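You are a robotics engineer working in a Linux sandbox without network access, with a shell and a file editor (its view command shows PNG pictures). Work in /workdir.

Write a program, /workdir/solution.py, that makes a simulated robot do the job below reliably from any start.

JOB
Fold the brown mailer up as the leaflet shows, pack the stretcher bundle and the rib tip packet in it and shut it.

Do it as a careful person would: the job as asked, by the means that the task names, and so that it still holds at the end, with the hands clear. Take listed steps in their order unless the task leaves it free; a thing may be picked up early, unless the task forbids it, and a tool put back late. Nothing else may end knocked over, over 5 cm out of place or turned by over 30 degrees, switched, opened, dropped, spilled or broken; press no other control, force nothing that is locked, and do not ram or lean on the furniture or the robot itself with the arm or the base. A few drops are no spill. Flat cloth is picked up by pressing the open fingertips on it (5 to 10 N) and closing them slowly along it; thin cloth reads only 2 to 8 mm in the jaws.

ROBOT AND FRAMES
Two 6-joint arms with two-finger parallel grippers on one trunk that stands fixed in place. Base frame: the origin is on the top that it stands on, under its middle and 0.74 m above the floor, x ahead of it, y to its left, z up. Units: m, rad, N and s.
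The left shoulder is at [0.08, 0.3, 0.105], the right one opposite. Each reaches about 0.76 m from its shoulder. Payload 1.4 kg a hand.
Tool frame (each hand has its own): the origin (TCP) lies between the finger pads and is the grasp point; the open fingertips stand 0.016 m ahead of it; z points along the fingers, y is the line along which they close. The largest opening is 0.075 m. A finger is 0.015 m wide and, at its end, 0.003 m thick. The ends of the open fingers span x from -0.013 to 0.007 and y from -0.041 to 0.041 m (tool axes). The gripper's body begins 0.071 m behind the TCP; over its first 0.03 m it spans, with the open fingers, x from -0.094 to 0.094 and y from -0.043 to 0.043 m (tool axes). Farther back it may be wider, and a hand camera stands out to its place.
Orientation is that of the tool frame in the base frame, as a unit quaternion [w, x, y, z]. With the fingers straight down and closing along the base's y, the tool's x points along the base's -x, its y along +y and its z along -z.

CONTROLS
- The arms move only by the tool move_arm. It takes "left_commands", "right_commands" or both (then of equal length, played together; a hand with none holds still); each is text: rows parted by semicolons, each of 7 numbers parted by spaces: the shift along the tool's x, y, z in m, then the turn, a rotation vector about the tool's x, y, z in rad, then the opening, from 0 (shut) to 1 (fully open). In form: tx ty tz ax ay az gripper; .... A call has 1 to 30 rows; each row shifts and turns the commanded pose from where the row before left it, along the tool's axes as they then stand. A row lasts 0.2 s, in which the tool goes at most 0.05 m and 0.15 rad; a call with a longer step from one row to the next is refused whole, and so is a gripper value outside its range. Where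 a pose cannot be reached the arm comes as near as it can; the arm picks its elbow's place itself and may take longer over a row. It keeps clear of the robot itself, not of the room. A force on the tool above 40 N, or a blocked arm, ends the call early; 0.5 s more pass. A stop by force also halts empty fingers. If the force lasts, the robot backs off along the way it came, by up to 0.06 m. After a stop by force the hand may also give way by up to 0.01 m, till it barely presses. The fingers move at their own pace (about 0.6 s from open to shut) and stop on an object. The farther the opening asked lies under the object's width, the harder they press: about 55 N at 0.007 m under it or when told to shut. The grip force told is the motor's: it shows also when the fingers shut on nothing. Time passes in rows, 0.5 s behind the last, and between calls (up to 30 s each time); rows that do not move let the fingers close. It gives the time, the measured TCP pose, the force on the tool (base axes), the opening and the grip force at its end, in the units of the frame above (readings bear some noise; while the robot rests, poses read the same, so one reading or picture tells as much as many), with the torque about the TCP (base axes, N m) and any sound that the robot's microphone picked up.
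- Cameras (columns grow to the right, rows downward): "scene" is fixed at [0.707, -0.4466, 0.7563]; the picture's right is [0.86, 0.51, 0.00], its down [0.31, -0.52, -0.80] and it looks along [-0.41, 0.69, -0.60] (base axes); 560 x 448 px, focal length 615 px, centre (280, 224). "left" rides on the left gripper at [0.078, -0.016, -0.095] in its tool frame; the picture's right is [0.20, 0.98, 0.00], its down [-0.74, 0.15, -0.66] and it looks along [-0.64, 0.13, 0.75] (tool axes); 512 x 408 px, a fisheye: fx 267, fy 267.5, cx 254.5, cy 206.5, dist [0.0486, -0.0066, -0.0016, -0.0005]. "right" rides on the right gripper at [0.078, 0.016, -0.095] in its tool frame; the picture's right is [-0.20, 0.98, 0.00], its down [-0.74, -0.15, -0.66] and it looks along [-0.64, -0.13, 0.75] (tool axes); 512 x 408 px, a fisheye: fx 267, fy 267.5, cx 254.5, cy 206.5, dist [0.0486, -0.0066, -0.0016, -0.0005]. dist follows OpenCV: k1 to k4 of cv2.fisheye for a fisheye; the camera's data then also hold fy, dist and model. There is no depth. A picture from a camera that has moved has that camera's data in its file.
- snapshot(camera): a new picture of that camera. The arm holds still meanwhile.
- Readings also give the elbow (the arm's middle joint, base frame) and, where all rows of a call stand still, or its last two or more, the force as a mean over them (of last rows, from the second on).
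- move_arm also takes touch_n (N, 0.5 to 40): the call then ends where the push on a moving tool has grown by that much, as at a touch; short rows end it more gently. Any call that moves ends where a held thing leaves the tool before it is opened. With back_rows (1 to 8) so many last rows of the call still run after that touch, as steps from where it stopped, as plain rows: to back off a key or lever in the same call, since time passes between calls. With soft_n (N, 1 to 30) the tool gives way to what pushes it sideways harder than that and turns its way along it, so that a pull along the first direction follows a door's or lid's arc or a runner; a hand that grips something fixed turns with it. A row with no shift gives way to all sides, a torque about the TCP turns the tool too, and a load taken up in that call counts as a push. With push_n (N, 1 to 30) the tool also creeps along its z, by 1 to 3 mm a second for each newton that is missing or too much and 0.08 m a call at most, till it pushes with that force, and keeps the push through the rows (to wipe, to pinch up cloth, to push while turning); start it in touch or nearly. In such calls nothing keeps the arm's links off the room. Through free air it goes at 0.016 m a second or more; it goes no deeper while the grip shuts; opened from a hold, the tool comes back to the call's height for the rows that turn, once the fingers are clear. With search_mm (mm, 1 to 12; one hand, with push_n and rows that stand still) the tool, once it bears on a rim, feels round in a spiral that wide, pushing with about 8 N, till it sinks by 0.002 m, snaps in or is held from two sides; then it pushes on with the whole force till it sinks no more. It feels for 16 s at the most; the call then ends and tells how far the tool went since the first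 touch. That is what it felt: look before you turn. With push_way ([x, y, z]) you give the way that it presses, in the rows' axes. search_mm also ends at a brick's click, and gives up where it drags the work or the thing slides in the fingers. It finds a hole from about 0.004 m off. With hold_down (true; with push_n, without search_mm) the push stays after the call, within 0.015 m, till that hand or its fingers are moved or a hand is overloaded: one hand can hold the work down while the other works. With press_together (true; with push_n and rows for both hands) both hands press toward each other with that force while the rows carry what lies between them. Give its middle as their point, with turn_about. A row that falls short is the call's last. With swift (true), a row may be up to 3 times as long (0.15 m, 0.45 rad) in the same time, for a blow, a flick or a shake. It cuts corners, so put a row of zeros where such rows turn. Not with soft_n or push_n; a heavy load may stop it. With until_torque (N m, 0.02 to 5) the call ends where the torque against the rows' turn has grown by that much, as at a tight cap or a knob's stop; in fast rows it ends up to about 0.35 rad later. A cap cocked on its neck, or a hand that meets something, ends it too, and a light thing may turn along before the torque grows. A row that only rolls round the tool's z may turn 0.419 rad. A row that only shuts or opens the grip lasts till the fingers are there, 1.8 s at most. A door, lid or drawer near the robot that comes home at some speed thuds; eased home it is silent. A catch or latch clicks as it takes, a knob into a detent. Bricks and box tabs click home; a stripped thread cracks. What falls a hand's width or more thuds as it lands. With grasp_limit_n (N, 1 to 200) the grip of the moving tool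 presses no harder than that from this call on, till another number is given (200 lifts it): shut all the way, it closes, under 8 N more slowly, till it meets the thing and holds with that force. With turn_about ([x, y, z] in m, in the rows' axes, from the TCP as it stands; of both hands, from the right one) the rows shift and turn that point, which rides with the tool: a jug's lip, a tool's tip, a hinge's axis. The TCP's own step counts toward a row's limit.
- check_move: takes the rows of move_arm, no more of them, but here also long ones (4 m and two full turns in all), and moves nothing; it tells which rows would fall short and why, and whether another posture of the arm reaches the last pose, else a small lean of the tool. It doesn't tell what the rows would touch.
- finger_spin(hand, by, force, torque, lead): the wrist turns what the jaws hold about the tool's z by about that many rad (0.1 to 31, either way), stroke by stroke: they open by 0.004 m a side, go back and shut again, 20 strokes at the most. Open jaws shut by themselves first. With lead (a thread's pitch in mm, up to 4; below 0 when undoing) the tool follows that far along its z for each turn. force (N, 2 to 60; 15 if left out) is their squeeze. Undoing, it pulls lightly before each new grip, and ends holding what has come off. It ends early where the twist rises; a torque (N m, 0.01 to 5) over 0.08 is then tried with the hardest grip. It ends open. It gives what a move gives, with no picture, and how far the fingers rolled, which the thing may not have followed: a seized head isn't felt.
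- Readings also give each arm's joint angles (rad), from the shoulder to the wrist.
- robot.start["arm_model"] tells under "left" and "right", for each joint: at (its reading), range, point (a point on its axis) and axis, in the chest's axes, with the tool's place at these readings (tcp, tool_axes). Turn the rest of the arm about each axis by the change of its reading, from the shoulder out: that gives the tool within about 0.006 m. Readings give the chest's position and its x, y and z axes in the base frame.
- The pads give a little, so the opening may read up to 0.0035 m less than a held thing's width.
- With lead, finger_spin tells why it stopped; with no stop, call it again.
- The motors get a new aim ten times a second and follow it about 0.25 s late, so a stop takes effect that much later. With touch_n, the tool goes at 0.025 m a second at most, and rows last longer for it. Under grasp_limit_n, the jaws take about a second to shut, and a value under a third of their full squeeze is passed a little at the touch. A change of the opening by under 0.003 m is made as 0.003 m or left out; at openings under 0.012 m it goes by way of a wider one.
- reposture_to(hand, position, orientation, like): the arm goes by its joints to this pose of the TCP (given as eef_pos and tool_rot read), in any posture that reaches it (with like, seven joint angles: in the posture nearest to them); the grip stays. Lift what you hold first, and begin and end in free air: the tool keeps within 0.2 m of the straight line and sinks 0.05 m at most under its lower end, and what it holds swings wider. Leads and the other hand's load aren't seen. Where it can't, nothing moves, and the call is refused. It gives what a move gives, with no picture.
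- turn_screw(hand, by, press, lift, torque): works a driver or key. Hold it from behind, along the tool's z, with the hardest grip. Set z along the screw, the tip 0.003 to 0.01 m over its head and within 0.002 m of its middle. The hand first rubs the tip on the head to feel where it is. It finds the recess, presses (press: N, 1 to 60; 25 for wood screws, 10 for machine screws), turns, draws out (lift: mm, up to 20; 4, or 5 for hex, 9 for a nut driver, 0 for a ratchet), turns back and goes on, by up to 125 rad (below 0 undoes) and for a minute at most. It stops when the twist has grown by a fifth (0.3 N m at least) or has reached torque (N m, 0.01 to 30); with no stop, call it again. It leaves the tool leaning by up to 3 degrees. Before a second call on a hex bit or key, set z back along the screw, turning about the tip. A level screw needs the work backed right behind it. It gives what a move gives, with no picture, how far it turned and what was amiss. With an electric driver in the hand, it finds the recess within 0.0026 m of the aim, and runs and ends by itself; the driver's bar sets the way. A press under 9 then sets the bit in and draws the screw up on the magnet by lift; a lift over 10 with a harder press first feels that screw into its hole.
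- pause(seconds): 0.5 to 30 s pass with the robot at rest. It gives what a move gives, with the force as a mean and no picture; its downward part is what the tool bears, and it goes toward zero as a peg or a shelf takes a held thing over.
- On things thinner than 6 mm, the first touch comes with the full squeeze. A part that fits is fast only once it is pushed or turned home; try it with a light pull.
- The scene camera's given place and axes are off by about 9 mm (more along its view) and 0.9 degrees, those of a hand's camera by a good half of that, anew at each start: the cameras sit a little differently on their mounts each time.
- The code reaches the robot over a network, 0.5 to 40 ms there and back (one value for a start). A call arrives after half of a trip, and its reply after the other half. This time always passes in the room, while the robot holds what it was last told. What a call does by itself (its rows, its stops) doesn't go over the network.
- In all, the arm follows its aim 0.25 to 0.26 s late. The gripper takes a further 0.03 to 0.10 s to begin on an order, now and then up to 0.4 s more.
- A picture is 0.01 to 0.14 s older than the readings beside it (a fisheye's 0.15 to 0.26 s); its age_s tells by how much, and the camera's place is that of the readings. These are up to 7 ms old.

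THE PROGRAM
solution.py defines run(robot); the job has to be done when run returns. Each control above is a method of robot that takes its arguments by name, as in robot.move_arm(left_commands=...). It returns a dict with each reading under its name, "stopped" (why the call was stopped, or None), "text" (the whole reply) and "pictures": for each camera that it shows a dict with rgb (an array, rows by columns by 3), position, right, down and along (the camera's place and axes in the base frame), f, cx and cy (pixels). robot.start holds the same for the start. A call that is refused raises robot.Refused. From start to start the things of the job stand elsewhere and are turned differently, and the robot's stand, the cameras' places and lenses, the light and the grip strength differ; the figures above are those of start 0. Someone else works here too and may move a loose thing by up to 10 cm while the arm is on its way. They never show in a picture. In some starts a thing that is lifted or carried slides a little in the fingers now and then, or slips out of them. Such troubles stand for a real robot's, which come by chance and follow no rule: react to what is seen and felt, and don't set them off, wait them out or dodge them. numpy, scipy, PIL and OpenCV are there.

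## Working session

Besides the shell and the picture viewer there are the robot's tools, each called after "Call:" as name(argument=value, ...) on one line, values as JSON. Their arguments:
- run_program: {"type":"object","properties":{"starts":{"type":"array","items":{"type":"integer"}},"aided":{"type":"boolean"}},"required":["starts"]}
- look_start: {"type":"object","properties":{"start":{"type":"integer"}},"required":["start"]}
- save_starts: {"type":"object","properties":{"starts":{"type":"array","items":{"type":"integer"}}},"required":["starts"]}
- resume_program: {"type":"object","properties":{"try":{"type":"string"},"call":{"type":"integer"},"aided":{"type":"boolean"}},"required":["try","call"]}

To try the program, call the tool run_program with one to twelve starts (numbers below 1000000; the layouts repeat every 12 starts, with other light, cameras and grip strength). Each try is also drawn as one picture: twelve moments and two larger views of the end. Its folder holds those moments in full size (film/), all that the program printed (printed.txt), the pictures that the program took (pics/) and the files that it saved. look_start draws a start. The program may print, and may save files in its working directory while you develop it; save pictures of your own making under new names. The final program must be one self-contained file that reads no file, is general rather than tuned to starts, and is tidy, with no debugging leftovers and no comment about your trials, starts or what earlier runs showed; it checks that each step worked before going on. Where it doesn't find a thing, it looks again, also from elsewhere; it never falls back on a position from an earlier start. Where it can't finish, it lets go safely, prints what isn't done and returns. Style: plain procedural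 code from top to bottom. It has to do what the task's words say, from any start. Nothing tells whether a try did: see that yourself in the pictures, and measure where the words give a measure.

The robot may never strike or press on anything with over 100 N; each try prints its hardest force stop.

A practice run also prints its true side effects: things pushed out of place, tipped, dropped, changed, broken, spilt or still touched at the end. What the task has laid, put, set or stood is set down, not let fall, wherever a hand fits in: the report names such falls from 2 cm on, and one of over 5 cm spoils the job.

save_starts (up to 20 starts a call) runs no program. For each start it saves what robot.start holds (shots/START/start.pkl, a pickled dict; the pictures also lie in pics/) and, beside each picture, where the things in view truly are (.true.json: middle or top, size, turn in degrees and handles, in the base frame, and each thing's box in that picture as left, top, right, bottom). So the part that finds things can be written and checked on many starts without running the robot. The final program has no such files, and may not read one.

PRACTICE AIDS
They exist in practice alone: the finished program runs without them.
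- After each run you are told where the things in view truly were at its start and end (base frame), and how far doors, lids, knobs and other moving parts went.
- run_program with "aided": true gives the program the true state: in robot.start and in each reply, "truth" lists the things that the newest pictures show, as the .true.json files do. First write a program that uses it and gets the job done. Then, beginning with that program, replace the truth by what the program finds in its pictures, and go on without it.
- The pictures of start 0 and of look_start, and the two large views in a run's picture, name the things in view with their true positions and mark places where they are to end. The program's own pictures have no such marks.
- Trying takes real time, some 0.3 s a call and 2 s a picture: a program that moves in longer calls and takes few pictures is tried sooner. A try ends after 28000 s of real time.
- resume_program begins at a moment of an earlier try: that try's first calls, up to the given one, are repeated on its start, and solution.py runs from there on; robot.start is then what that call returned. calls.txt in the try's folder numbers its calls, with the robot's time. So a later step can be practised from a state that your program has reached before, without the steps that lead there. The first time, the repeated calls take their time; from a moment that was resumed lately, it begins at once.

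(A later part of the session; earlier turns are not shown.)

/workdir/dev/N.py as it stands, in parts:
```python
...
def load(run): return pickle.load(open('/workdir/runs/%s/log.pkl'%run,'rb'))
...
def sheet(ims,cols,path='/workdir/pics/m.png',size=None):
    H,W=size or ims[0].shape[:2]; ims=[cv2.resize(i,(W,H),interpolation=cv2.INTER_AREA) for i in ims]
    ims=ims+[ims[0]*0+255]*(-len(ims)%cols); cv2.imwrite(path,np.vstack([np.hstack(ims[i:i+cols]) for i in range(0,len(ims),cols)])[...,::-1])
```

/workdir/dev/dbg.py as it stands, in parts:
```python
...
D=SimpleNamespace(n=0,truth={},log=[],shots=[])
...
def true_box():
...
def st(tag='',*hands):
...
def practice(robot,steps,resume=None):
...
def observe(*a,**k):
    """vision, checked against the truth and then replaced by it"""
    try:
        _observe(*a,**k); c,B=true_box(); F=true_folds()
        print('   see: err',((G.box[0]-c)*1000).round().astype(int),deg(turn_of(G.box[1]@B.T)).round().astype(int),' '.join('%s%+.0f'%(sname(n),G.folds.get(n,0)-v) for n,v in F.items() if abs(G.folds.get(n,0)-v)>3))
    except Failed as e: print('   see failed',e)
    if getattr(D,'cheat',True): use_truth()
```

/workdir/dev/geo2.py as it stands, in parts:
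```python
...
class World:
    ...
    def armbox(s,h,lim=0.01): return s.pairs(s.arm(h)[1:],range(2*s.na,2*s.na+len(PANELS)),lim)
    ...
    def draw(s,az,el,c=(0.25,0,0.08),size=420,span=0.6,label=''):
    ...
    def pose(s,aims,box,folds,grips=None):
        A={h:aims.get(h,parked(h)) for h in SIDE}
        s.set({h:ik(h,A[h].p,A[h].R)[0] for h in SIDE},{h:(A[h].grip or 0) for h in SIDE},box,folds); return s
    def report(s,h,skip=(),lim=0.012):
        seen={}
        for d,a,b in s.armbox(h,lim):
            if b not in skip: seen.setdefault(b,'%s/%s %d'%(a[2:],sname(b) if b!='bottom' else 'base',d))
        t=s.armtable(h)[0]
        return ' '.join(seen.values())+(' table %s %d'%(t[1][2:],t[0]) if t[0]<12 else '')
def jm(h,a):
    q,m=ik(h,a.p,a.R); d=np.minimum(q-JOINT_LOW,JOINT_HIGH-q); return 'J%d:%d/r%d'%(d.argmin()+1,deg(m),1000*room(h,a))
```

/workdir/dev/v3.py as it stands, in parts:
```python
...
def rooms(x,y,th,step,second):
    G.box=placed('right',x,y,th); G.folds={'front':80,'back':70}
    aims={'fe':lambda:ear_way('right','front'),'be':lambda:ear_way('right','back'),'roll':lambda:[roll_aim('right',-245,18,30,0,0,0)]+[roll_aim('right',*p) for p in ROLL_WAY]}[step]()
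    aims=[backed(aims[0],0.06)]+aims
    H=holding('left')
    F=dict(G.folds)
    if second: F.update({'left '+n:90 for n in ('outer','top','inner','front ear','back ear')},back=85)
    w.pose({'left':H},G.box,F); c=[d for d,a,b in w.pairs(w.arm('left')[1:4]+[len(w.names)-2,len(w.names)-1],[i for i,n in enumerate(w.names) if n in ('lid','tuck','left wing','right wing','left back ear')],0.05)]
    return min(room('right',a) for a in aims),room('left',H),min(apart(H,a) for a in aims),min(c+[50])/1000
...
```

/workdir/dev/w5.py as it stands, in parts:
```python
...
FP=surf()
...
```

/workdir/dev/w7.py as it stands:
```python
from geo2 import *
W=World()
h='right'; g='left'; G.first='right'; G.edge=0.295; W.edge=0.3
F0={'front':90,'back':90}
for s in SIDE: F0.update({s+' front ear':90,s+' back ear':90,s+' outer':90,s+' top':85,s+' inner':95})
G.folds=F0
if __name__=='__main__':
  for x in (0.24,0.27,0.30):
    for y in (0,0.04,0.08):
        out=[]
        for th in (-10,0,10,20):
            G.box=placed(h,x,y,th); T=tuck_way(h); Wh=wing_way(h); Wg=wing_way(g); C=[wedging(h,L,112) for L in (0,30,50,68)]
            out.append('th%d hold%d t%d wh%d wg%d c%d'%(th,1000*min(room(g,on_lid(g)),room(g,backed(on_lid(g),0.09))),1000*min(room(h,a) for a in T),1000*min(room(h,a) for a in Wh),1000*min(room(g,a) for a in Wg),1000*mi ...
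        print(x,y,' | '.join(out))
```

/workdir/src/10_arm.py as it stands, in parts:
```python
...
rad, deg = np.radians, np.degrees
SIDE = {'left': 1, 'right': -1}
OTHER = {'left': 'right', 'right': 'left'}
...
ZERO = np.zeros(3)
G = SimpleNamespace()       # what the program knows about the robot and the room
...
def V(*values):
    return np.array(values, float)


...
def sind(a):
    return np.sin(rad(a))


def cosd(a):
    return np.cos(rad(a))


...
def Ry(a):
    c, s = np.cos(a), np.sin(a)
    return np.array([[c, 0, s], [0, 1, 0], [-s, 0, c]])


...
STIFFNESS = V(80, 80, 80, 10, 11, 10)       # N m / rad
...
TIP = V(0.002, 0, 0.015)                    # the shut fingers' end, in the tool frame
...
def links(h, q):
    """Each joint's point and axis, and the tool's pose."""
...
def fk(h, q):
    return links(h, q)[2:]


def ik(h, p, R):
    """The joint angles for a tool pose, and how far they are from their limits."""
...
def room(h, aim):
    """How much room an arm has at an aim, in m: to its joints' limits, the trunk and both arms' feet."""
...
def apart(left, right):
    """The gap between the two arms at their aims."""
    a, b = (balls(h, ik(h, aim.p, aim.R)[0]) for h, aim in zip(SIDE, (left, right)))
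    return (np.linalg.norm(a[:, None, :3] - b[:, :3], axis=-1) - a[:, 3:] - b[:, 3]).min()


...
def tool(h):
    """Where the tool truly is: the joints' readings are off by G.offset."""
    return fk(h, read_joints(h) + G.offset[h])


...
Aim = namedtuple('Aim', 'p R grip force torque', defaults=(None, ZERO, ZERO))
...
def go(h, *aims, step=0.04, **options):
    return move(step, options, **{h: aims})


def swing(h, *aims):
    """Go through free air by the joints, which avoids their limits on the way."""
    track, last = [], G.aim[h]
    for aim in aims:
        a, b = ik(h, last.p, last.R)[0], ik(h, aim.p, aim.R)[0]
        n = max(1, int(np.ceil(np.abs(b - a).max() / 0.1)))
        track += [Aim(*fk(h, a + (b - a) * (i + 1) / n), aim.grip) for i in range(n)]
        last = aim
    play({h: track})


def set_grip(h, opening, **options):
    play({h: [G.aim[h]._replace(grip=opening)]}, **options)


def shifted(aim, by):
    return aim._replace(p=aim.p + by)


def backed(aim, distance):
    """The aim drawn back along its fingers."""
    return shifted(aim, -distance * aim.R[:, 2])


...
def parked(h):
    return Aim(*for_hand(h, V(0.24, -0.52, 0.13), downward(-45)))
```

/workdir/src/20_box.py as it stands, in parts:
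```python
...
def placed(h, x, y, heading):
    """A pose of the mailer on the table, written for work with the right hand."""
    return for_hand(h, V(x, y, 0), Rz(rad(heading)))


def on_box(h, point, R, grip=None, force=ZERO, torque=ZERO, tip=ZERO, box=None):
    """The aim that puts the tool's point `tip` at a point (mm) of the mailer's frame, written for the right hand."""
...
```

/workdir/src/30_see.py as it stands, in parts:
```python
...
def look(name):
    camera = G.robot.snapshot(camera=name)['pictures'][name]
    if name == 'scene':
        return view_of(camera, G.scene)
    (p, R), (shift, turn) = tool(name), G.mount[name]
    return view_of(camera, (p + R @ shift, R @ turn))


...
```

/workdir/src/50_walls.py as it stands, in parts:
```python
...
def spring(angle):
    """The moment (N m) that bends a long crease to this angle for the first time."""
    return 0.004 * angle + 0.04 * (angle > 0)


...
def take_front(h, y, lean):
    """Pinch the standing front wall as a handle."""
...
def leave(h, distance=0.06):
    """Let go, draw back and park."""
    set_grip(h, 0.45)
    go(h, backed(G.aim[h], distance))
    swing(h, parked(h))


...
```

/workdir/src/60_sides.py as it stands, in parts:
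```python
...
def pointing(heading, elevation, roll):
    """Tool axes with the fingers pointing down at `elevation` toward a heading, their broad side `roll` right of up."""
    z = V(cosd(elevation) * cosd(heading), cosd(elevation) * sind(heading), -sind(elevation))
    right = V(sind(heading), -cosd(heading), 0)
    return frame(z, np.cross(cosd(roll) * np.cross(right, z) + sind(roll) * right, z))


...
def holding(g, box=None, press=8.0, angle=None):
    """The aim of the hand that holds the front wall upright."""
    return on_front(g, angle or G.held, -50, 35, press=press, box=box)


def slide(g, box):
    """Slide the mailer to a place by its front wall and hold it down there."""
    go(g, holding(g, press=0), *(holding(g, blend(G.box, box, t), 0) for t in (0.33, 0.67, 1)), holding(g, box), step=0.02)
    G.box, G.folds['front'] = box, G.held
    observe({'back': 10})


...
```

```bash
cd /workdir/dev && cat > w9.py <<'E'
from w7 import *
from w5 import FP
import itertools,sys
G.held=90
def wcontact(a,R,r,ut):
    out,ahead=V(sind(a),-cosd(a),0),V(cosd(a),sind(a),0)
    Q=(FP-TIP)@R.T*1000; v=Q@out+r; u=Q[:,2]+ut; w=Q@ahead
    ok=(v>0)&(v<np.interp(u,(3,6,15,29,47,81,101),(0,18.6,35.6,48.6,55.6,55.6,0),0,0))
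    i=np.argmax(np.where(ok,w,-1e9))
    return V(-54,-89.4,64.5+ut)+r*out-(w[i]+1.5)*ahead,v[i],u[i]
if __name__=='__main__':
    res=[]; B0=placed(h,0.24,0.06,10); k=int(sys.argv[1])
    for n,(hd,el,ro) in enumerate(itertools.product(range(60,141,10),(20,30,40,50,60),range(-180,180,30))):
        if n%2!=k: continue
        R=pointing(hd,el,ro); row=[(a,*wcontact(a,R,42,48)) for a in (0,45,90,130,168)]
        if min(r[2] for r in row[1:])<33: continue
        gaps=[]; G.box=B0
        for a,p,v,u in row:
            W.pose({h:on_box(h,p,R,0.0,tip=TIP)},G.box,{**F0,'tuck':95,'right wing':a})
            d=[x[0] for x in W.armbox(h,0.02) if x[2]!='right wing' and x[1][2:4] in('f0','f1','f2','pl','ca','st','j6') and not (x[1][2:4]=='f0' and x[2]=='lid')]
            gaps.append(min(d+[20]))
        if min(gaps)<4: continue
        best={}
        for x,y in ((0.215,-0.025),(0.26,-0.025),(0.215,0.03),(0.26,0.03),(0.215,0.09)):
            c=[]
            for th in range(-20,41,5):
                G.box=placed(h,x,y,th); A=[on_box(h,r[1],R,0.0,tip=TIP) for r in row]
                c.append((min(min(room(h,a) for a in A),room(g,holding(g)),min(apart(holding(g),a) for a in A[2:])+0.015),th))
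            best[x,y]=max(c)
        res.append((int(1000*min(b[0] for b in best.values())),hd,el,ro,[int(r[2]) for r in row],gaps,[(int(1000*b[0]),b[1]) for b in best.values()]))
    for r in sorted(res,reverse=True)[:9]: print(r)
E
(python3 w9.py 0 > /tmp/f.txt & python3 w9.py 1 > /tmp/b.txt; wait); cat /tmp/f.txt /tmp/b.txt | sort -t'(' -k2 -n -r
```

```text
(22, 110, 40, -180, [55, 39, 42, 41, 43], [20, 20, 20, 20, 6], [(22, 10), (34, 5), (53, 15), (72, 5), (41, 10)])
(19, 100, 30, -180, [53, 40, 43, 41, 43], [20, 20, 20, 20, 5], [(19, 15), (38, 5), (54, 15), (75, 10), (19, 20)])
(15, 100, 20, -180, [52, 41, 43, 41, 43], [20, 20, 20, 20, 6], [(15, 10), (31, 5), (55, 15), (73, 10), (19, 20)])
(13, 110, 30, -180, [55, 40, 42, 41, 43], [20, 20, 20, 20, 13], [(13, 10), (34, 0), (51, 10), (72, 5), (38, 10)])
(10, 120, 30, -180, [54, 39, 42, 40, 42], [20, 20, 20, 20, 16], [(10, 5), (31, -5), (49, 5), (61, 0), (59, 5)])
(8, 100, 30, 150, [52, 46, 40, 39, 42], [20, 20, 20, 20, 7], [(8, 15), (32, 10), (48, 20), (63, 15), (45, 10)])
(6, 120, 20, -180, [55, 40, 42, 40, 42], [20, 20, 20, 18, 6], [(6, 0), (15, -10), (32, 0), (54, -5), (59, 5)])
(3, 130, 30, -180, [55, 55, 41, 39, 42], [20, 20, 20, 20, 11], [(3, 0), (25, -10), (41, 0), (55, -10), (73, 0)])
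(2, 110, 40, -150, [54, 41, 41, 43, 37], [20, 20, 20, 17, 5], [(2, 15), (20, 5), (27, 20), (35, 15), (7, 25)])
(1, 110, 30, 150, [53, 53, 40, 38, 41], [20, 20, 20, 20, 9], [(1, 15), (24, 5), (41, 15), (56, 5), (59, 5)])
(0, 90, 30, 120, [54, 46, 38, 41, 41], [20, 20, 20, 20, 4], [(0, 25), (17, 20), (25, 30), (45, 25), (32, 15)])
(0, 110, 30, -150, [53, 41, 45, 43, 38], [20, 20, 20, 20, 5], [(0, 10), (12, 5), (31, 15), (35, 10), (8, 20)])
(-1, 120, 40, -150, [54, 40, 44, 43, 45], [20, 20, 20, 16, 4], [(-1, 10), (16, 0), (31, 10), (34, 5), (19, 20)])
(-5, 120, 30, -150, [53, 41, 44, 43, 37], [20, 20, 20, 20, 11], [(-5, 5), (8, 0), (22, 10), (27, 5), (32, 15)])
(-5, 110, 20, 150, [51, 52, 40, 38, 41], [20, 20, 20, 20, 8], [(-5, 10), (11, 0), (30, 10), (52, 5), (59, 5)])
(-6, 90, 30, 90, [54, 52, 47, 39, 42], [20, 20, 20, 20, 9], [(-6, 25), (9, 20), (25, 30), (39, 25), (19, 15)])
(-8, 100, 30, 120, [54, 53, 38, 40, 40], [20, 20, 20, 20, 8], [(-8, 20), (7, 15), (24, 25), (34, 15), (40, 10)])
(-11, 130, 30, -150, [55, 53, 43, 42, 44], [20, 20, 20, 20, 12], [(-11, 0), (0, -5), (12, 5), (32, -5), (26, 5)])
```

```bash
cd /workdir/dev && cat > w10.py <<'E'
from w7 import *
G.held=90
def tips(h,pts,R): return [on_box(h,p,R,0.0,tip=TIP) for p in pts]
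TP=[(-95,-48,210),(-48,-48,205),(-45,-48,170),(-54,-48,125)]
HP=[(-54,-62,120)]
res=[]
for x in (0.24,0.27):
  out=[]
  for y in np.arange(-0.08,0.121,0.02):
    for th in range(-30,31,5):
        G.box=placed(h,x,y,th)
        hb=max((min(room(g,a) for a in A+[backed(A[0],0.06)]),el,ro) for el in (10,25,35,45) for ro in (0,180) for A in [tips(g,HP,pointing(90,el,ro))] if ro or el<20)
        if hb[0]<0.0: continue
        wb=max((min(room(h,a) for a in tips(h,TP,pointing(90,el,ro))),el,ro) for el in (25,35,45,55) for ro in (0,180))
        out.append((int(1000*min(hb[0],wb[0])),float(round(y,2)),th,'hold',int(1000*hb[0]),hb[1:],'work',int(1000*wb[0]),wb[1:]))
  for o in sorted(out,reverse=True)[:5]: print(x,o)
print('wing squeeze')
WP=[(-95,-125,113),(-45,-93,113),(-54,-52,113)]
for x in (0.215,0.26):
  for y in (-0.025,0.03,0.09):
    out=[]
    for th in range(-10,41,5):
        G.box=placed(h,x,y,th)
        for hd in (90,97):
          for el in (30,38,45):
            out.append((int(1000*min(room(g,holding(g)),*(room(h,a) for a in tips(h,WP,pointing(hd,el,180))))),th,hd,el))
    print(x,y,sorted(out,reverse=True)[:4])
E
python3 w10.py
```

```text
0.24 (37, 0.0, -20, 'hold', 37, (45, 180), 'work', 37, (55, 0))
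0.24 (35, 0.0, -15, 'hold', 53, (45, 180), 'work', 35, (55, 0))
0.24 (31, 0.02, -10, 'hold', 31, (25, 180), 'work', 47, (55, 0))
0.24 (31, 0.02, -15, 'hold', 31, (45, 180), 'work', 40, (55, 0))
0.24 (28, -0.02, -25, 'hold', 38, (45, 180), 'work', 28, (55, 0))
0.27 (50, 0.02, -10, 'hold', 50, (45, 180), 'work', 59, (55, 0))
0.27 (45, 0.0, -15, 'hold', 54, (45, 180), 'work', 45, (55, 0))
0.27 (42, 0.0, -10, 'hold', 58, (45, 180), 'work', 42, (55, 0))
0.27 (36, 0.04, -5, 'hold', 36, (35, 180), 'work', 75, (55, 0))
0.27 (35, 0.02, -15, 'hold', 35, (45, 180), 'work', 64, (55, 0))
wing squeeze
0.215 -0.025 [(23, 25, 90, 45), (18, 30, 90, 45), (18, 25, 90, 38), (16, 25, 97, 45)]
0.215 0.03 [(37, 20, 97, 45), (37, 20, 97, 38), (37, 20, 97, 30), (36, 25, 97, 45)]
0.215 0.09 [(19, 20, 97, 45), (19, 20, 97, 38), (19, 20, 97, 30), (7, 25, 97, 45)]
0.26 -0.025 [(38, 20, 90, 45), (36, 15, 97, 45), (31, 20, 90, 38), (30, 15, 97, 38)]
0.26 0.03 [(68, 25, 90, 45), (68, 20, 97, 45), (64, 20, 90, 45), (64, 20, 90, 38)]
0.26 0.09 [(62, 20, 97, 45), (62, 20, 97, 38), (62, 20, 97, 30), (49, 25, 97, 45)]
```

```bash
cd /workdir && cat > src/80_lid.py <<'E'
# ---------------------------------------------------------------- the lid

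def on_lid(h, grip=None, press=0.0):
    """The aim that pinches the upright lid across its flat wing."""
    return on_box(h, (-54, -62, 116), pointing(90, 42, 180), grip, -press * Z, tip=TIP)


def by_front_finger(h, point, opening, R, push=ZERO):
    """The aim that puts the fingertip nearer to the front wall at a point (mm)."""
    return on_box(h, point, R, opening / 75, push, tip=TIP + np.sign(R[0, 1]) * opening / 2000 * Y)


def tuck_way(h):
    """One finger pushes the tuck flap over, the other comes up behind the lid, and they press it flat."""
    aims = []
    for angle, opening in ((-30, 45), (0, 45), (25, 55), (50, 66), (75, 70), (100, 66), (120, 55), (140, 38), (160, 21), (176, 0)):
        out, ahead = V(sind(angle), 0, cosd(angle)), V(cosd(angle), 0, -sind(angle))
        push = 20 * spring(max(angle, 0)) * ahead * [angle < 130, 1, 1]
        aims.append(by_front_finger(h, V(-54, -35, 169.5) + 43 * out - 4 * ahead, opening, pointing(90, 52, 0), push))
    return aims


def wing_way(h):
    """The same for a wing."""
    aims = []
    for angle, opening in ((-28, 40), (0, 40), (25, 50), (50, 60), (75, 66), (100, 62), (120, 50), (140, 35), (160, 19), (175, 0)):
        out, ahead = V(sind(angle), -cosd(angle), 0), V(cosd(angle), sind(angle), 0)
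        push = 12 * spring(max(angle, 0)) * ahead * [angle < 130, 1, 1]
        aims.append(by_front_finger(h, V(-54, -89.4, 114) + 40 * out - 3 * ahead, opening, pointing(90, 42, 180), push))
    return aims


def wedging(h, lid, tuck):
    """The aim with one fingertip on the lid and one on the tuck flap, each at its angle."""
    up, down = V(sind(lid), 0, cosd(lid)), V(sind(lid + tuck), 0, cosd(lid + tuck))
    crease = V(-54, -15, 64.5) + 105 * up
    rear, front = crease - 36 * up - 1.5 * np.cross(Y, up), crease + 36 * down - 1.5 * np.cross(Y, down)
    R = Ry(rad(lid + tuck / 2 - 90)) @ pointing(90, 50, 0)
    return by_front_finger(h, front, np.linalg.norm(front - rear), R)


def lid_place(h, heading):
    return placed(h, min(0.27, G.edge - 0.055), 0.0, heading)


def fold_tuck(h):
    g = OTHER[h]
    pinch = on_lid(g, 0.45)
    swing(g, backed(pinch, 0.1))
    go(g, pinch, step=0.02)
    set_grip(g, 0)
    go(g, on_lid(g, press=5))
    st('lid held', g)
    way = tuck_way(h)
    swing(h, shifted(way[0], G.box[1] @ V(0, 0.09 * SIDE[h], 0.02)))
    go(h, way[0], step=0.02)
    st('behind', h)
    go(h, *way[1:4], step=0.01)
    st('tuck', h, g)
    go(h, *way[4:7], step=0.01)
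    st('tuck', h, g)
    go(h, *way[7:], step=0.006)
    st('flat', h, g)
    go(h, *(aim._replace(force=aim.force / 4) for aim in way[-2:3:-1]), backed(way[4]._replace(force=ZERO), 0.03), step=0.015)
    swing(h, parked(h))
    leave(g, 0.1)
    G.folds['tuck'] = 92
    observe({'tuck': 10, 'lid': 10})


def fold_wing(h):
    way = wing_way(h)
    clear = G.box[1] @ V(0, 0.06 * SIDE[h], 0.02)
    swing(h, shifted(way[0], clear))
    go(h, way[0], step=0.02)
    st('behind', h)
    go(h, *way[1:4], step=0.01)
    st('wing', h)
    go(h, *way[4:7], step=0.01)
    st('wing', h)
    go(h, *way[7:], step=0.006)
    st('flat', h)
    go(h, *(aim._replace(force=aim.force / 4) for aim in way[-2:3:-1]), shifted(way[4]._replace(force=ZERO), clear), step=0.015)
    swing(h, parked(h))
    G.folds[h + ' wing'] = 92
    observe({h + ' wing': 10, 'lid': 10})
E
cat > dev/w4.py <<'E'
from w7 import *
G.held=90; ims=[]
G.box=lid_place(h,-15)
H=on_lid(g,0.04); print('hold',jm(g,H),jm(g,backed(H,0.1)),W.pose({g:H},G.box,F0).report(g), '|',W.pose({g:H},G.box,{**F0,'tuck':170}).report(g))
way=tuck_way(h)
for a,t in zip([shifted(way[0], G.box[1] @ V(0, 0.09 * SIDE[h], 0.02))]+way+[backed(way[4],0.03)],(0,0,0,25,50,75,100,120,140,160,174,90)):
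    a=a._replace(grip=max(a.grip,0.09)); W.pose({h:a,g:H},G.box,{**F0,'tuck':t}); print('t',t,jm(h,a),int(1000*apart(H,a)),W.report(h))
    if t in(50,174): ims.append(W.draw(170,25,(0.2,0,0.15),span=0.6))
G.box=lid_place(g,20); way=wing_way(g); H=holding(h); print(jm(h,H),W.pose({h:H},G.box,{**F0,'tuck':95}).report(h))
for a,t in zip([shifted(way[0],G.box[1] @ V(0, 0.06 * SIDE[g], 0.02))]+way,(0,0,0,25,50,75,100,120,140,160,174)):
    a=a._replace(grip=max(a.grip,0.09)); W.pose({g:a,h:H},G.box,{**F0,'tuck':95,'left wing':t}); print('w',t,jm(g,a),int(1000*apart(a,H)),W.report(g))
    if t in(140,): ims.append(W.draw(200,25,(0.2,0,0.15),span=0.6))
for th in (-10,0):
  G.box=lid_place(h,th)
  for L,t in ((0,95),(0,112),(30,112),(50,112),(67,112)):
    a=wedging(h,L,t); W.pose({h:a},G.box,{**F0,'tuck':t,'lid':L,'left wing':90,'right wing':90}); print('c',L,t,round(a.grip*75),jm(h,a),W.report(h))
ims.append(W.draw(100,5,(0.25,0,0.15),span=0.5))
sheet(ims,2)
E
cd dev; python3 w4.py
```

```text
hold J6:21/r54 J4:0/r0 f0+/Llw 0 f0+/l 0 | f1-/lt -6 f0+/Llw 0 f0+/l 0
t 0 J4:18/r-46 180 
t 0 J4:31/r40 92 
t 0 J4:30/r44 91 f0-/lt -3
t 25 J4:30/r45 88 f0-/lt -1
t 50 J4:32/r47 83 f0-/lt -1
t 75 J4:35/r49 77 f0-/lt -1
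t 100 J4:39/r50 72 f0-/lt -1
t 120 J4:43/r50 69 f0-/lt -1
t 140 J4:45/r50 68 f0+/l 0 f0-/lt 0
t 160 J4:47/r49 68 f0+/l 1 f0+/lt 1
t 174 J4:48/r49 68 f0+/lt -5 f1+/l -5
t 90 J4:29/r31 103 
J3:42/r86 f0+/fw -2 plate/lt 7
w 0 J4:-1/r-6 221 
w 0 J4:12/r35 174 f1-/Llw 10
w 0 J4:13/r53 168 f0-/Llw -4
w 25 J4:14/r63 159 f0-/Llw -2
w 50 J4:17/r75 146 f0-/Llw -3
w 75 J4:20/r81 130 f0-/Llw -3
w 100 J4:25/r86 114 f0-/Llw -2
w 120 J4:28/r89 102 f0-/Llw -2
w 140 J6:30/r90 94 f0-/Llw -1 f0+/l 5
w 160 J6:27/r87 90 f0+/Llw 0 f0+/l 1 f1-/lt 10
w 174 J6:26/r85 88 f0+/Llw -5 f0+/l -5 f1-/lt 9
c 0 95 51 J3:44/r-7 f0+/l -2 f0-/lt -2
c 0 112 43 J3:47/r15 f0+/l -2 f0-/lt -2
c 30 112 43 J4:51/r74 f0+/l -2 f0-/lt -2
c 50 112 43 J4:46/r113 f0+/l -2 f0-/lt -2
c 67 112 43 J5:39/r127 f0+/l -2 f0-/lt -2 f0-/fw 0
c 0 95 51 J3:39/r10 f0+/l -2 f0-/lt -2
c 0 112 43 J3:42/r16 f0+/l -2 f0-/lt -2
c 30 112 43 J4:48/r85 f0+/l -2 f0-/lt -2
c 50 112 43 J4:37/r137 f0+/l -2 f0-/lt -2
c 67 112 43 J4:26/r113 f0+/l -2 f0-/lt -2 f0-/fw 7
```

View /workdir/pics/m.png

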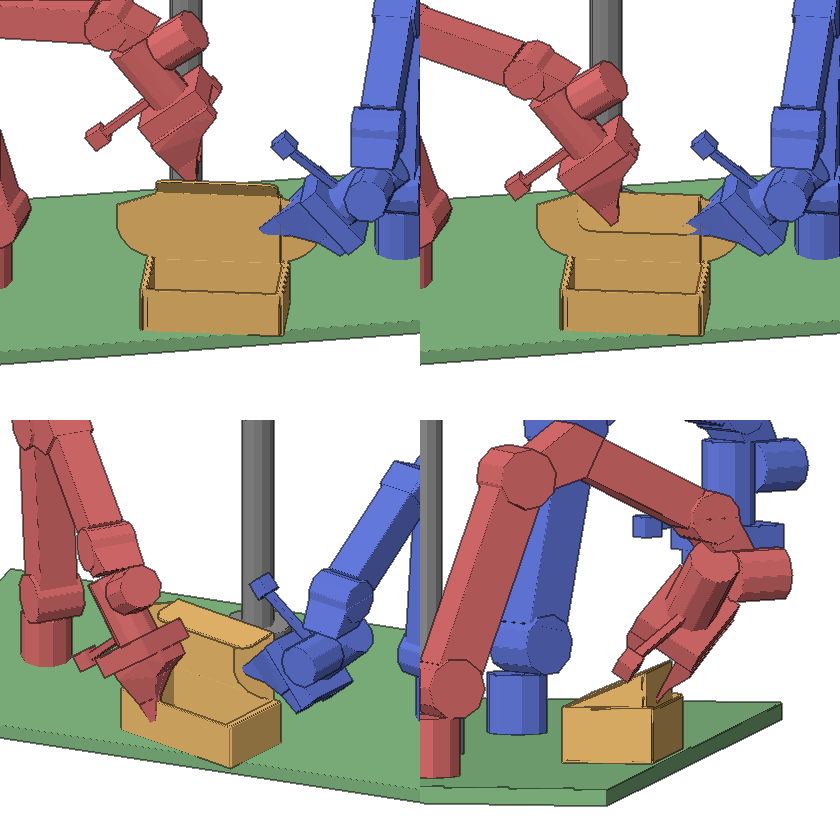

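```bash
cd /workdir && python3 - <<'E'
s=open('src/80_lid.py').read()
s=s.replace("swing(g, backed(pinch, 0.1))","swing(g, backed(pinch, 0.085))").replace("leave(g, 0.1)","leave(g, 0.085)")
s=s.replace("swing(h, shifted(way[0], G.box[1] @ V(0, 0.09 * SIDE[h], 0.02)))","swing(h, shifted(way[0], 0.055 * Z))")
s=s.replace("V(0, 0.06 * SIDE[h], 0.02)","V(0, 0.045 * SIDE[h], 0.005)")
s=s.replace("V(-54, -15, 64.5)","V(-54, 0, 64.5)").replace("pointing(90, 50, 0)","pointing(90, 58, 0)")
open('src/80_lid.py','w').write(s)
s=open('dev/w4.py').read()
s=s.replace("G.box[1] @ V(0, 0.09 * SIDE[h], 0.02)","0.055*Z").replace("V(0, 0.06 * SIDE[g], 0.02)","V(0, 0.045 * SIDE[g], 0.005)").replace("backed(H,0.1)","backed(H,0.085)")
open('dev/w4.py','w').write(s)
E
cd dev; python3 w4.py | sed -n '1,2p;15p;26,40p'; cd ..
cat > dev/x1.py <<'E'
def place():
    h='right'; G.held=90
    observe({})
    take_front(h, -50, 35)
    slide(h, lid_place(h,-15))
    leave(h)
    observe({})
def tuck(): fold_tuck('right'); look('scene')
def wing1():
    take_front('right', -50, 35)
    slide('right', lid_place('left',20))
    fold_wing('left')
def wing2():
    leave('right')
    take_front('left', -50, 35)
    slide('left', lid_place('right',20))
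    fold_wing('right')
    leave('left')
    observe({})
def run(robot): practice(robot,[place,tuck,wing1,wing2],'049_start5/s245')
D.quiet=['right','left']
E
dev/mk dev/x1.py
```

```text
hold J6:21/r54 J4:4/r20 f0+/Llw 0 f0+/l 0 | f1-/lt -6 f0+/Llw 0 f0+/l 0
t 0 J4:19/r40 109 
w 0 J4:3/r17 209 
c 0 95 51 J5:48/r-5 f0+/l -2 f0-/lt -2
c 0 112 43 J4:50/r13 f0+/l -2 f0-/lt -2
c 30 112 43 J4:43/r111 f0+/l -2 f0-/lt -2
c 50 112 43 J4:36/r133 f0+/l -2 f0-/lt -2
c 67 112 43 J4:28/r126 f0+/l -2 f0-/lt -2 f0-/fw 7
c 0 95 51 J3:49/r0 f0+/l -2 f0-/lt -2
c 0 112 43 J3:52/r23 f0+/l -2 f0-/lt -2
c 30 112 43 J4:40/r122 f0+/l -2 f0-/lt -2
c 50 112 43 J4:29/r128 f0+/l -2 f0-/lt -2
c 67 112 43 J4:17/r75 f0+/l -2 f0-/lt -2 f0-/fw 0
```

Call:
resume_program(try="049_start5", call=245, aided=true)

```text
start 5: the program ran to its end; ended at 626 s after 59 calls; force stops 0; side effects: none; picture: runs/050_start5/film.png
truly, at the start (base frame, m): brown mailer middle [0.166, 0.118, 0.002], turned 87.0 degrees; stretcher bundle middle [0.071, 0.634, 0.018], turned 77.0 degrees; brown mailer inside top [0.162, 0.118, 0.003], turned 87.0 degrees; rib tip packet middle [0.034, 0.496, 0.019], turned -12.0 degrees; brown mailer right front ear middle [0.258, 0.234, 0.002], turned to -0.0 degrees (shut 90.0, open 0.0); brown mailer right inner wall middle [0.178, 0.319, 0.002], turned to 0.0 degrees (shut 90.0, open 0.0); brown mailer right wall top middle [0.176, 0.285, 0.002], turned to 0.0 degrees (shut 90.0, open 0.0); brown mailer right outer wall middle [0.174, 0.25, 0.002], turned to -0.0 degrees (shut 90.0, open 0.0); brown mailer front wall middle [0.251, 0.113, 0.002], turned to 0.0 degrees (shut 90.0, open 0.0); brown mailer right back ear middle [0.09, 0.244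, 0.002], turned to 0.0 degrees (shut 90.0, open 0.0); brown mailer left inner wall middle [0.154, -0.084, 0.002], turned to 0.0 degrees (shut 90.0, open 0.0); brown mailer left front ear middle [0.243, -0.008, 0.002], turned to -0.0 degrees (shut 90.0, open 0.0); brown mailer left wall top middle [0.156, -0.049, 0.002], turned to 0.0 degrees (shut 90.0, open 0.0); brown mailer back wall middle [0.081, 0.123, 0.002], turned to -0.0 degrees (shut 90.0, open 0.0); brown mailer left outer wall middle [0.158, -0.015, 0.002], turned to -0.0 degrees (shut 90.0, open 0.0); brown mailer right lid wing middle [0.004, 0.24, 0.002], turned to 0.0 degrees (shut 90.0, open 0.0)
truly, at the end (base frame, m): brown mailer middle [0.258, 0.012, 0.002], turned 125.0 degrees; stretcher bundle middle [0.071, 0.634, 0.018], turned 77.0 degrees; brown mailer inside top [0.255, 0.01, 0.003], turned 125.0 degrees; rib tip packet middle [0.034, 0.496, 0.019], turned -12.0 degrees; goods board middle [0.059, 0.59, 0.005], turned -15.0 degrees; brown mailer right wall top middle [0.202, 0.092, 0.064], turned to 91.9 degrees (shut 90.0, open 0.0); brown mailer right outer wall middle [0.2, 0.095, 0.033], turned to 89.6 degrees (shut 90.0, open 0.0); brown mailer right inner wall middle [0.204, 0.089, 0.033], turned to 87.5 degrees (shut 90.0, open 0.0); brown mailer left lid wing middle [0.285, -0.079, 0.117], turned to 88.5 degrees (shut 90.0, open 0.0); brown mailer left back ear middle [0.29, -0.085, 0.032], turned to 89.5 degrees (shut 90.0, open 0.0)
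truly, parts that move: brown mailer right front ear turns from 90 (shut) to 0 (open) degrees: -0 at the start, -0 to -0 on the way, -0 at the end; brown mailer right inner wall turns from 90 (shut) to 0 (open) degrees: 0 at the start, 0 to 109.5 on the way, 87.5 at the end; brown mailer right wall top turns from 90 (shut) to 0 (open) degrees: 0 at the start, 0 to 93.5 on the way, 91.9 at the end; brown mailer right outer wall turns from 90 (shut) to 0 (open) degrees: -0 at the start, -0 to 90.4 on the way, 89.6 at the end; brown mailer front wall turns from 90 (shut) to 0 (open) degrees: 0 at the start, 0 to 91.2 on the way, 91.1 at the end; brown mailer right back ear turns from 90 (shut) to 0 (open) degrees: 0 at the start, 0 to 90.2 on the way, 89.5 at the end; brown mailer left inner wall turns from 90 (shut) to 0 (open) degrees: 0 at the start, 0 to 97.7 on the way, 97.7 at the end; brown mailer left front ear turns from 90 (shut) to 0 (open) degrees: -0 at the start, -0 to 89.5 on the way, 89.5 at the end
   see: err [2 2 0] [0 0 0] Low-90 Lwt-91 Liw-86
249 front taken box 223,-31,0 th -10 |fw=90 bw=89 | r tip [ 54 -40  36] err [3 2 4] 1deg w2.4
   see: err [1 2 0] [0 0 1] 
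   see: err [2 1 0] [0 0 0] 
255 == place done box 235,-18,0 th -17 |fw=90? bw=89?
259 lid held box 238,-19,0 th -17 |fw=90 bw=90 | l tip [-55  65 115] err [ 2  2 -1] 0deg w2.1
261 behind box 238,-19,0 th -17 |fw=90 bw=90 | r tip [-104  -33  205] err [1 2 1] 0deg w44.4
262 tuck box 244,-17,0 th -14 |fw=90 bw=90 lt=13 | r tip [-72 -36 204] err [-5  0  4] 1deg w65.8 | l tip [-53  64 115] err [ 6  2 -1] 3deg w2.1
263 tuck box 247,-15,0 th -13 |fw=90? bw=91 l=2 lt=21 | r tip [-90 -57 139] err [-32 -18 -12] 10deg w54.2 | l tip [-51  63 115] err [ 9  3 -1] 5deg w2.4
264 flat box 247,-15,0 th -13 |fw=90? bw=91 lt=19 | r tip [-69 -49 120] err [ -8 -11  -6] 4deg w0.0 | l tip [-52  63 115] err [ 8  3 -1] 4deg w2.1
   see: err [1 2 0] [0 0 0] lt+69
271 == tuck done box 249,-13,0 th -14 |fw=90? bw=91? lt=23?
274 front taken box 251,-14,0 th -13 |fw=91 bw=90 lt=23? | r tip [ 53 -41  36] err [2 2 3] 0deg w2.4
   see: err [1 1 0] [0 0 1] 
278 behind box 246,-3,0 th -19 |fw=91 bw=90 lt=23? | l tip [-95 124 111] err [ 0  1 -3] 0deg w40.3
279 wing box 247,-3,0 th -20 |fw=91 bw=91 lt=23? Llw=40 | l tip [-60 119 108] err [-1  3 -5] 1deg w59.8
280 wing box 247,-3,0 th -20 |fw=91 bw=91? lt=23? Llw=132 | l tip [-54  67 113] err [-8 -4 -1] 2deg w49.7
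281 flat box 246,-3,0 th -20 |fw=91 bw=91? lt=23 Llw=172 | l tip [-49  53 115] err [0 4 0] 2deg w6.6
   see: err [2 1 0] [0 0 1] 
284 == wing1 done box 246,-3,0 th -20 |fw=91 bw=90 lt=23? Llw=88?
290 front taken box 240,-30,0 th -21 |fw=91 bw=90 lt=23? Llw=88 | l tip [53 70 37] err [ 4 -1  5] 1deg w2.8
   see: err [-2  6 -3] [2 1 0] 
294 behind box 259,-33,3 th 19 pitch -0 roll -2 |fw=91 bw=90 lt=23? Llw=88 | r tip [ -96 -128  113] err [ 0 -5 -1] 0deg w39.5
295 wing box 262,-33,3 th 20 |fw=91 bw=91 lt=23? Llw=88 Rlw=22 | r tip [ -66 -118  112] err [-4 -4 -3] 1deg w60.2
296 wing box 262,-33,3 th 20 |fw=91 bw=91? l=-2 lt=23 Llw=88 Rlw=138 | r tip [-58 -66 115] err [-9  3  0] 3deg w50.0
297 flat box 261,-33,3 th 20 pitch -0 roll -1 |fw=91 bw=91? lt=23 Llw=88 Rlw=172 | r tip [-49 -53 114] err [ 2 -6 -1] 1deg w6.6
   see: err [1 2 0] [-1  0  1] 
   see: err [5 0 2] [-1 -1  1] 
304 == wing2 done box 247,15,0 th 35 |fw=91? bw=90? lt=23? Llw=88? Rlw=88
```

```bash
cd /workdir
python3 - <<'E'
s=open('src/10_arm.py').read()
s=s.replace('''def swing(h, *aims):''','''def follow(h, aims, limit=7.0):
    """Go through aims on a thing that the other hand holds, pushing harder where the soft arms give way."""
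    g, extra = OTHER[h], ZERO
    p0, R0 = tool(g)
    for aim in aims:
        go(h, aim._replace(force=aim.force + extra), step=0.01)
        p, R = tool(g)
        points, axes, _, _ = links(h, ik(h, aim.p, aim.R)[0])
        levers = np.cross(axes, aim.p - points)
        extra = extra + 0.8 * np.linalg.solve(levers.T / STIFFNESS @ levers, p + R @ R0.T @ (aim.p - p0) - tool(h)[0])
        extra *= min(1, limit / np.linalg.norm(extra))
        st('follow %s' % extra.round(1), h, g)


def swing(h, *aims):''')
open('src/10_arm.py','w').write(s)
s=open('src/80_lid.py').read()
a=s.index("    go(h, way[0], step=0.02)\n    st('behind', h)\n    go(h, *way[1:4], step=0.01)\n    st('tuck'"); b=s.index("    go(h, *way[7:], step=0.006)\n    st('flat', h, g)")
s=s[:a]+"    go(h, way[0], step=0.02)\n    follow(h, way[1:7])\n"+s[b:]
s=s.replace("V(-54, -35, 169.5) + 43 * out - 4 * ahead","V(-54, -35, 169.5) + 43 * out").replace("on_lid(g, press=5)","on_lid(g, press=8)")
open('src/80_lid.py','w').write(s)
E
cat > dev/x1.py <<'E'
def tuck(): fold_tuck('right'); look('scene')
def run(robot): practice(robot,[tuck],'050_start5/s255')
D.quiet=['right','left']
E
dev/mk dev/x1.py
```

```text
(no output)
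```

Call:
resume_program(try="050_start5", call=255, aided=true)

```text
start 5: the program ran to its end; ended at 565 s after 20 calls; force stops 0; side effects: none; picture: runs/051_start5/film.png
truly, at the start (base frame, m): brown mailer middle [0.166, 0.118, 0.002], turned 87.0 degrees; stretcher bundle middle [0.071, 0.634, 0.018], turned 77.0 degrees; brown mailer inside top [0.162, 0.118, 0.003], turned 87.0 degrees; rib tip packet middle [0.034, 0.496, 0.019], turned -12.0 degrees; brown mailer right front ear middle [0.258, 0.234, 0.002], turned to -0.0 degrees (shut 90.0, open 0.0); brown mailer right inner wall middle [0.178, 0.319, 0.002], turned to 0.0 degrees (shut 90.0, open 0.0); brown mailer right wall top middle [0.176, 0.285, 0.002], turned to 0.0 degrees (shut 90.0, open 0.0); brown mailer right outer wall middle [0.174, 0.25, 0.002], turned to -0.0 degrees (shut 90.0, open 0.0); brown mailer front wall middle [0.251, 0.113, 0.002], turned to 0.0 degrees (shut 90.0, open 0.0); brown mailer right back ear middle [0.09, 0.244, 0.002], turned to 0.0 degrees (shut 90.0, open 0.0); brown mailer left inner wall middle [0.154, -0.084, 0.002], turned to 0.0 degrees (shut 90.0, open 0.0); brown mailer left front ear middle [0.243, -0.008, 0.002], turned to -0.0 degrees (shut 90.0, open 0.0); brown mailer left wall top middle [0.156, -0.049, 0.002], turned to 0.0 degrees (shut 90.0, open 0.0); brown mailer back wall middle [0.081, 0.123, 0.002], turned to -0.0 degrees (shut 90.0, open 0.0); brown mailer left outer wall middle [0.158, -0.015, 0.002], turned to -0.0 degrees (shut 90.0, open 0.0); brown mailer right lid wing middle [0.004, 0.24, 0.002], turned to 0.0 degrees (shut 90.0, open 0.0)
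truly, at the end (base frame, m): brown mailer middle [0.25, -0.023, 0.002], turned 73.0 degrees; stretcher bundle middle [0.071, 0.634, 0.018], turned 77.0 degrees; rib tip packet middle [0.034, 0.496, 0.019], turned -12.0 degrees; goods board middle [0.059, 0.59, 0.005], turned -15.0 degrees; brown mailer right lid wing middle [0.234, 0.1, 0.117], turned to -0.4 degrees (shut 90.0, open 0.0); brown mailer left wall top middle [0.221, -0.116, 0.065], turned to 82.1 degrees (shut 90.0, open 0.0); brown mailer left lid wing middle [0.167, -0.115, 0.117], turned to 0.4 degrees (shut 90.0, open 0.0); brown mailer left outer wall middle [0.22, -0.12, 0.033], turned to 89.6 degrees (shut 90.0, open 0.0); brown mailer right wall top middle [0.28, 0.07, 0.064], turned to 92.2 degrees (shut 90.0, open 0.0); brown mailer right outer wall middle [0.281, 0.073, 0.033], turned to 89.6 degrees (shut 90.0, open 0.0)
truly, parts that move: brown mailer right front ear turns from 90 (shut) to 0 (open) degrees: -0 at the start, -0 to -0 on the way, -0 at the end; brown mailer right inner wall turns from 90 (shut) to 0 (open) degrees: 0 at the start, 0 to 87.1 on the way, 87.1 at the end; brown mailer right wall top turns from 90 (shut) to 0 (open) degrees: 0 at the start, 0 to 92.3 on the way, 92.2 at the end; brown mailer right outer wall turns from 90 (shut) to 0 (open) degrees: -0 at the start, -0 to 89.6 on the way, 89.6 at the end; brown mailer front wall turns from 90 (shut) to 0 (open) degrees: 0 at the start, 0 to 90.4 on the way, 90.4 at the end; brown mailer right back ear turns from 90 (shut) to 0 (open) degrees: 0 at the start, 0 to 0 on the way, 0 at the end; brown mailer left inner wall turns from 90 (shut) to 0 (open) degrees: 0 at the start, 0 to 0 on the way, 0 at the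 end; brown mailer left front ear turns from 90 (shut) to 0 (open) degrees: -0 at the start, -0 to -0 on the way, -0 at the end
259 lid held box 238,-19,0 th -17 |fw=90 bw=90 | l tip [-56  65 113] err [ 1  3 -2] 1deg w2.1
262 follow [ 0.2 -1.1  1.7] box 239,-19,0 th -17 |fw=90 bw=90 | r tip [-83 -35 208] err [-2  1 -5] 1deg w44.4 | l tip [-57  65 113] err [ 1  3 -2] 1deg w2.1
263 follow [ 1.6 -1.8  2.1] box 242,-19,0 th -15 |fw=90 bw=90 lt=10 | r tip [-71 -34 208] err [ 1  0 -1] 0deg w54.2 | l tip [-54  66 113] err [ 4  2 -2] 2deg w2.1
264 follow [ 5.4 -1.5 -0.9] box 246,-17,0 th -13 |fw=90 bw=90 l=2 lt=17 | r tip [-66 -34 205] err [1 0 8] 1deg w65.8 | l tip [-52  64 113] err [ 8  2 -2] 4deg w2.4
265 follow [ 6.1 -1.9 -1. ] box 246,-17,0 th -13 |fw=90 bw=91 l=2 lt=68 | r tip [-46 -34 181] err [13  1  0] 4deg w69.6 | l tip [-52  64 113] err [ 8  2 -2] 4deg w2.4
266 follow [ 5.8 -2.5  0.6] box 245,-18,0 th -14 |fw=90 bw=91 lt=109 | r tip [-43 -37 156] err [13 -2 -6] 3deg w65.5 | l tip [-53  65 113] err [ 7  2 -2] 3deg w2.1
267 follow [ 3.3 -1.4  5.2] box 238,-19,3 th -18 pitch -3 roll 0 |fw=90 bw=91 lt=130 | r tip [-31 -54 126] err [  9 -18 -21] 6deg w54.6 | l tip [-52  64 114] err [ 0  2 -3] 1deg w2.1
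268 flat box 237,-21,4 th -19 pitch -4 roll 0 |fw=90 bw=90 l=2 lt=156 | r tip [-37 -54 116] err [  6 -18 -10] 6deg w24.8 | l tip [-51  65 114] err [ 0  2 -2] 1deg w2.1
   see: err [2 2 0] [0 0 0] lt+20
275 == tuck done box 239,-20,0 th -17 |fw=90? bw=90? lt=72?
```

```bash
cd /workdir && cat > dev/tr.py <<'E'
"""per-call trace: python3 tr.py RUN first last"""
from N import *
import sys
run,a,b=sys.argv[1],int(sys.argv[2]),int(sys.argv[3]); L=load(run)
s=pickle.load(open(sorted(glob.glob('/workdir/runs/%s/s*.pkl'%run))[-1],'rb')); G.__dict__.update(s); D.quiet=sys.argv[4:] 
for e in L['log']:
    if a<=e['n']<=b:
        D.truth=e['truth']; D.n=e['n']; G.reply=e['r']; G.aim={h:Aim(*fk(h,ik(h,*e['command'][h])[0]+G.offset[h])) for h in SIDE}
        st(e['name'][:4],*[h for h in SIDE if np.linalg.norm(tool(h)[0]-true_box()[0])<0.3])
E
cd dev; python3 tr.py 050_start5 285 290 left right; python3 tr.py 050_start5 299 304 left right
```

```text
285 move box 247,-5,0 th -20 |fw=91 bw=90 lt=23? Llw=88? | r tip [ 39 -60  17] err [ 5 10 10] 3deg w33.6
286 move box 237,-25,0 th -25 |fw=91 bw=90 lt=23 Llw=88? | r tip [ 42 -80  52] err [-2 -4 -5] 1deg w33.6
287 move box 237,-25,0 th -25 |fw=91? bw=90? lt=23? Llw=88
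288 move box 237,-25,0 th -25 |fw=91 bw=90 lt=23 Llw=88 | l tip [ 45 114  91] err [1 2 2] 1deg w37.8
289 move box 237,-25,0 th -25 |fw=91 bw=90 lt=23? Llw=88 | l tip [53 71 37] err [4 0 5] 1deg w37.8
290 move box 240,-30,0 th -21 |fw=91 bw=90 lt=23? Llw=88 | l tip [53 70 37] err [ 4 -1  5] 1deg w2.8
299 move box 261,-33,3 th 20 pitch -0 roll -1 |fw=91 bw=90 lt=23? Llw=88 Rlw=89? | l tip [51 72 36] err [ 17 -36  28] 9deg w2.4
301 move box 254,-3,0 th 31 |fw=91 bw=90 lt=23? Llw=88 Rlw=89? | l tip [47 58 16] err [  3 -14   9] 3deg w33.6
302 move box 247,15,0 th 35 |fw=91 bw=90 lt=23 Llw=88 Rlw=89? | l tip [51 78 52] err [-2 -2 -6] 1deg w33.6
303 move box 247,15,0 th 35 |fw=91? bw=90? lt=23? Llw=88? Rlw=88
```

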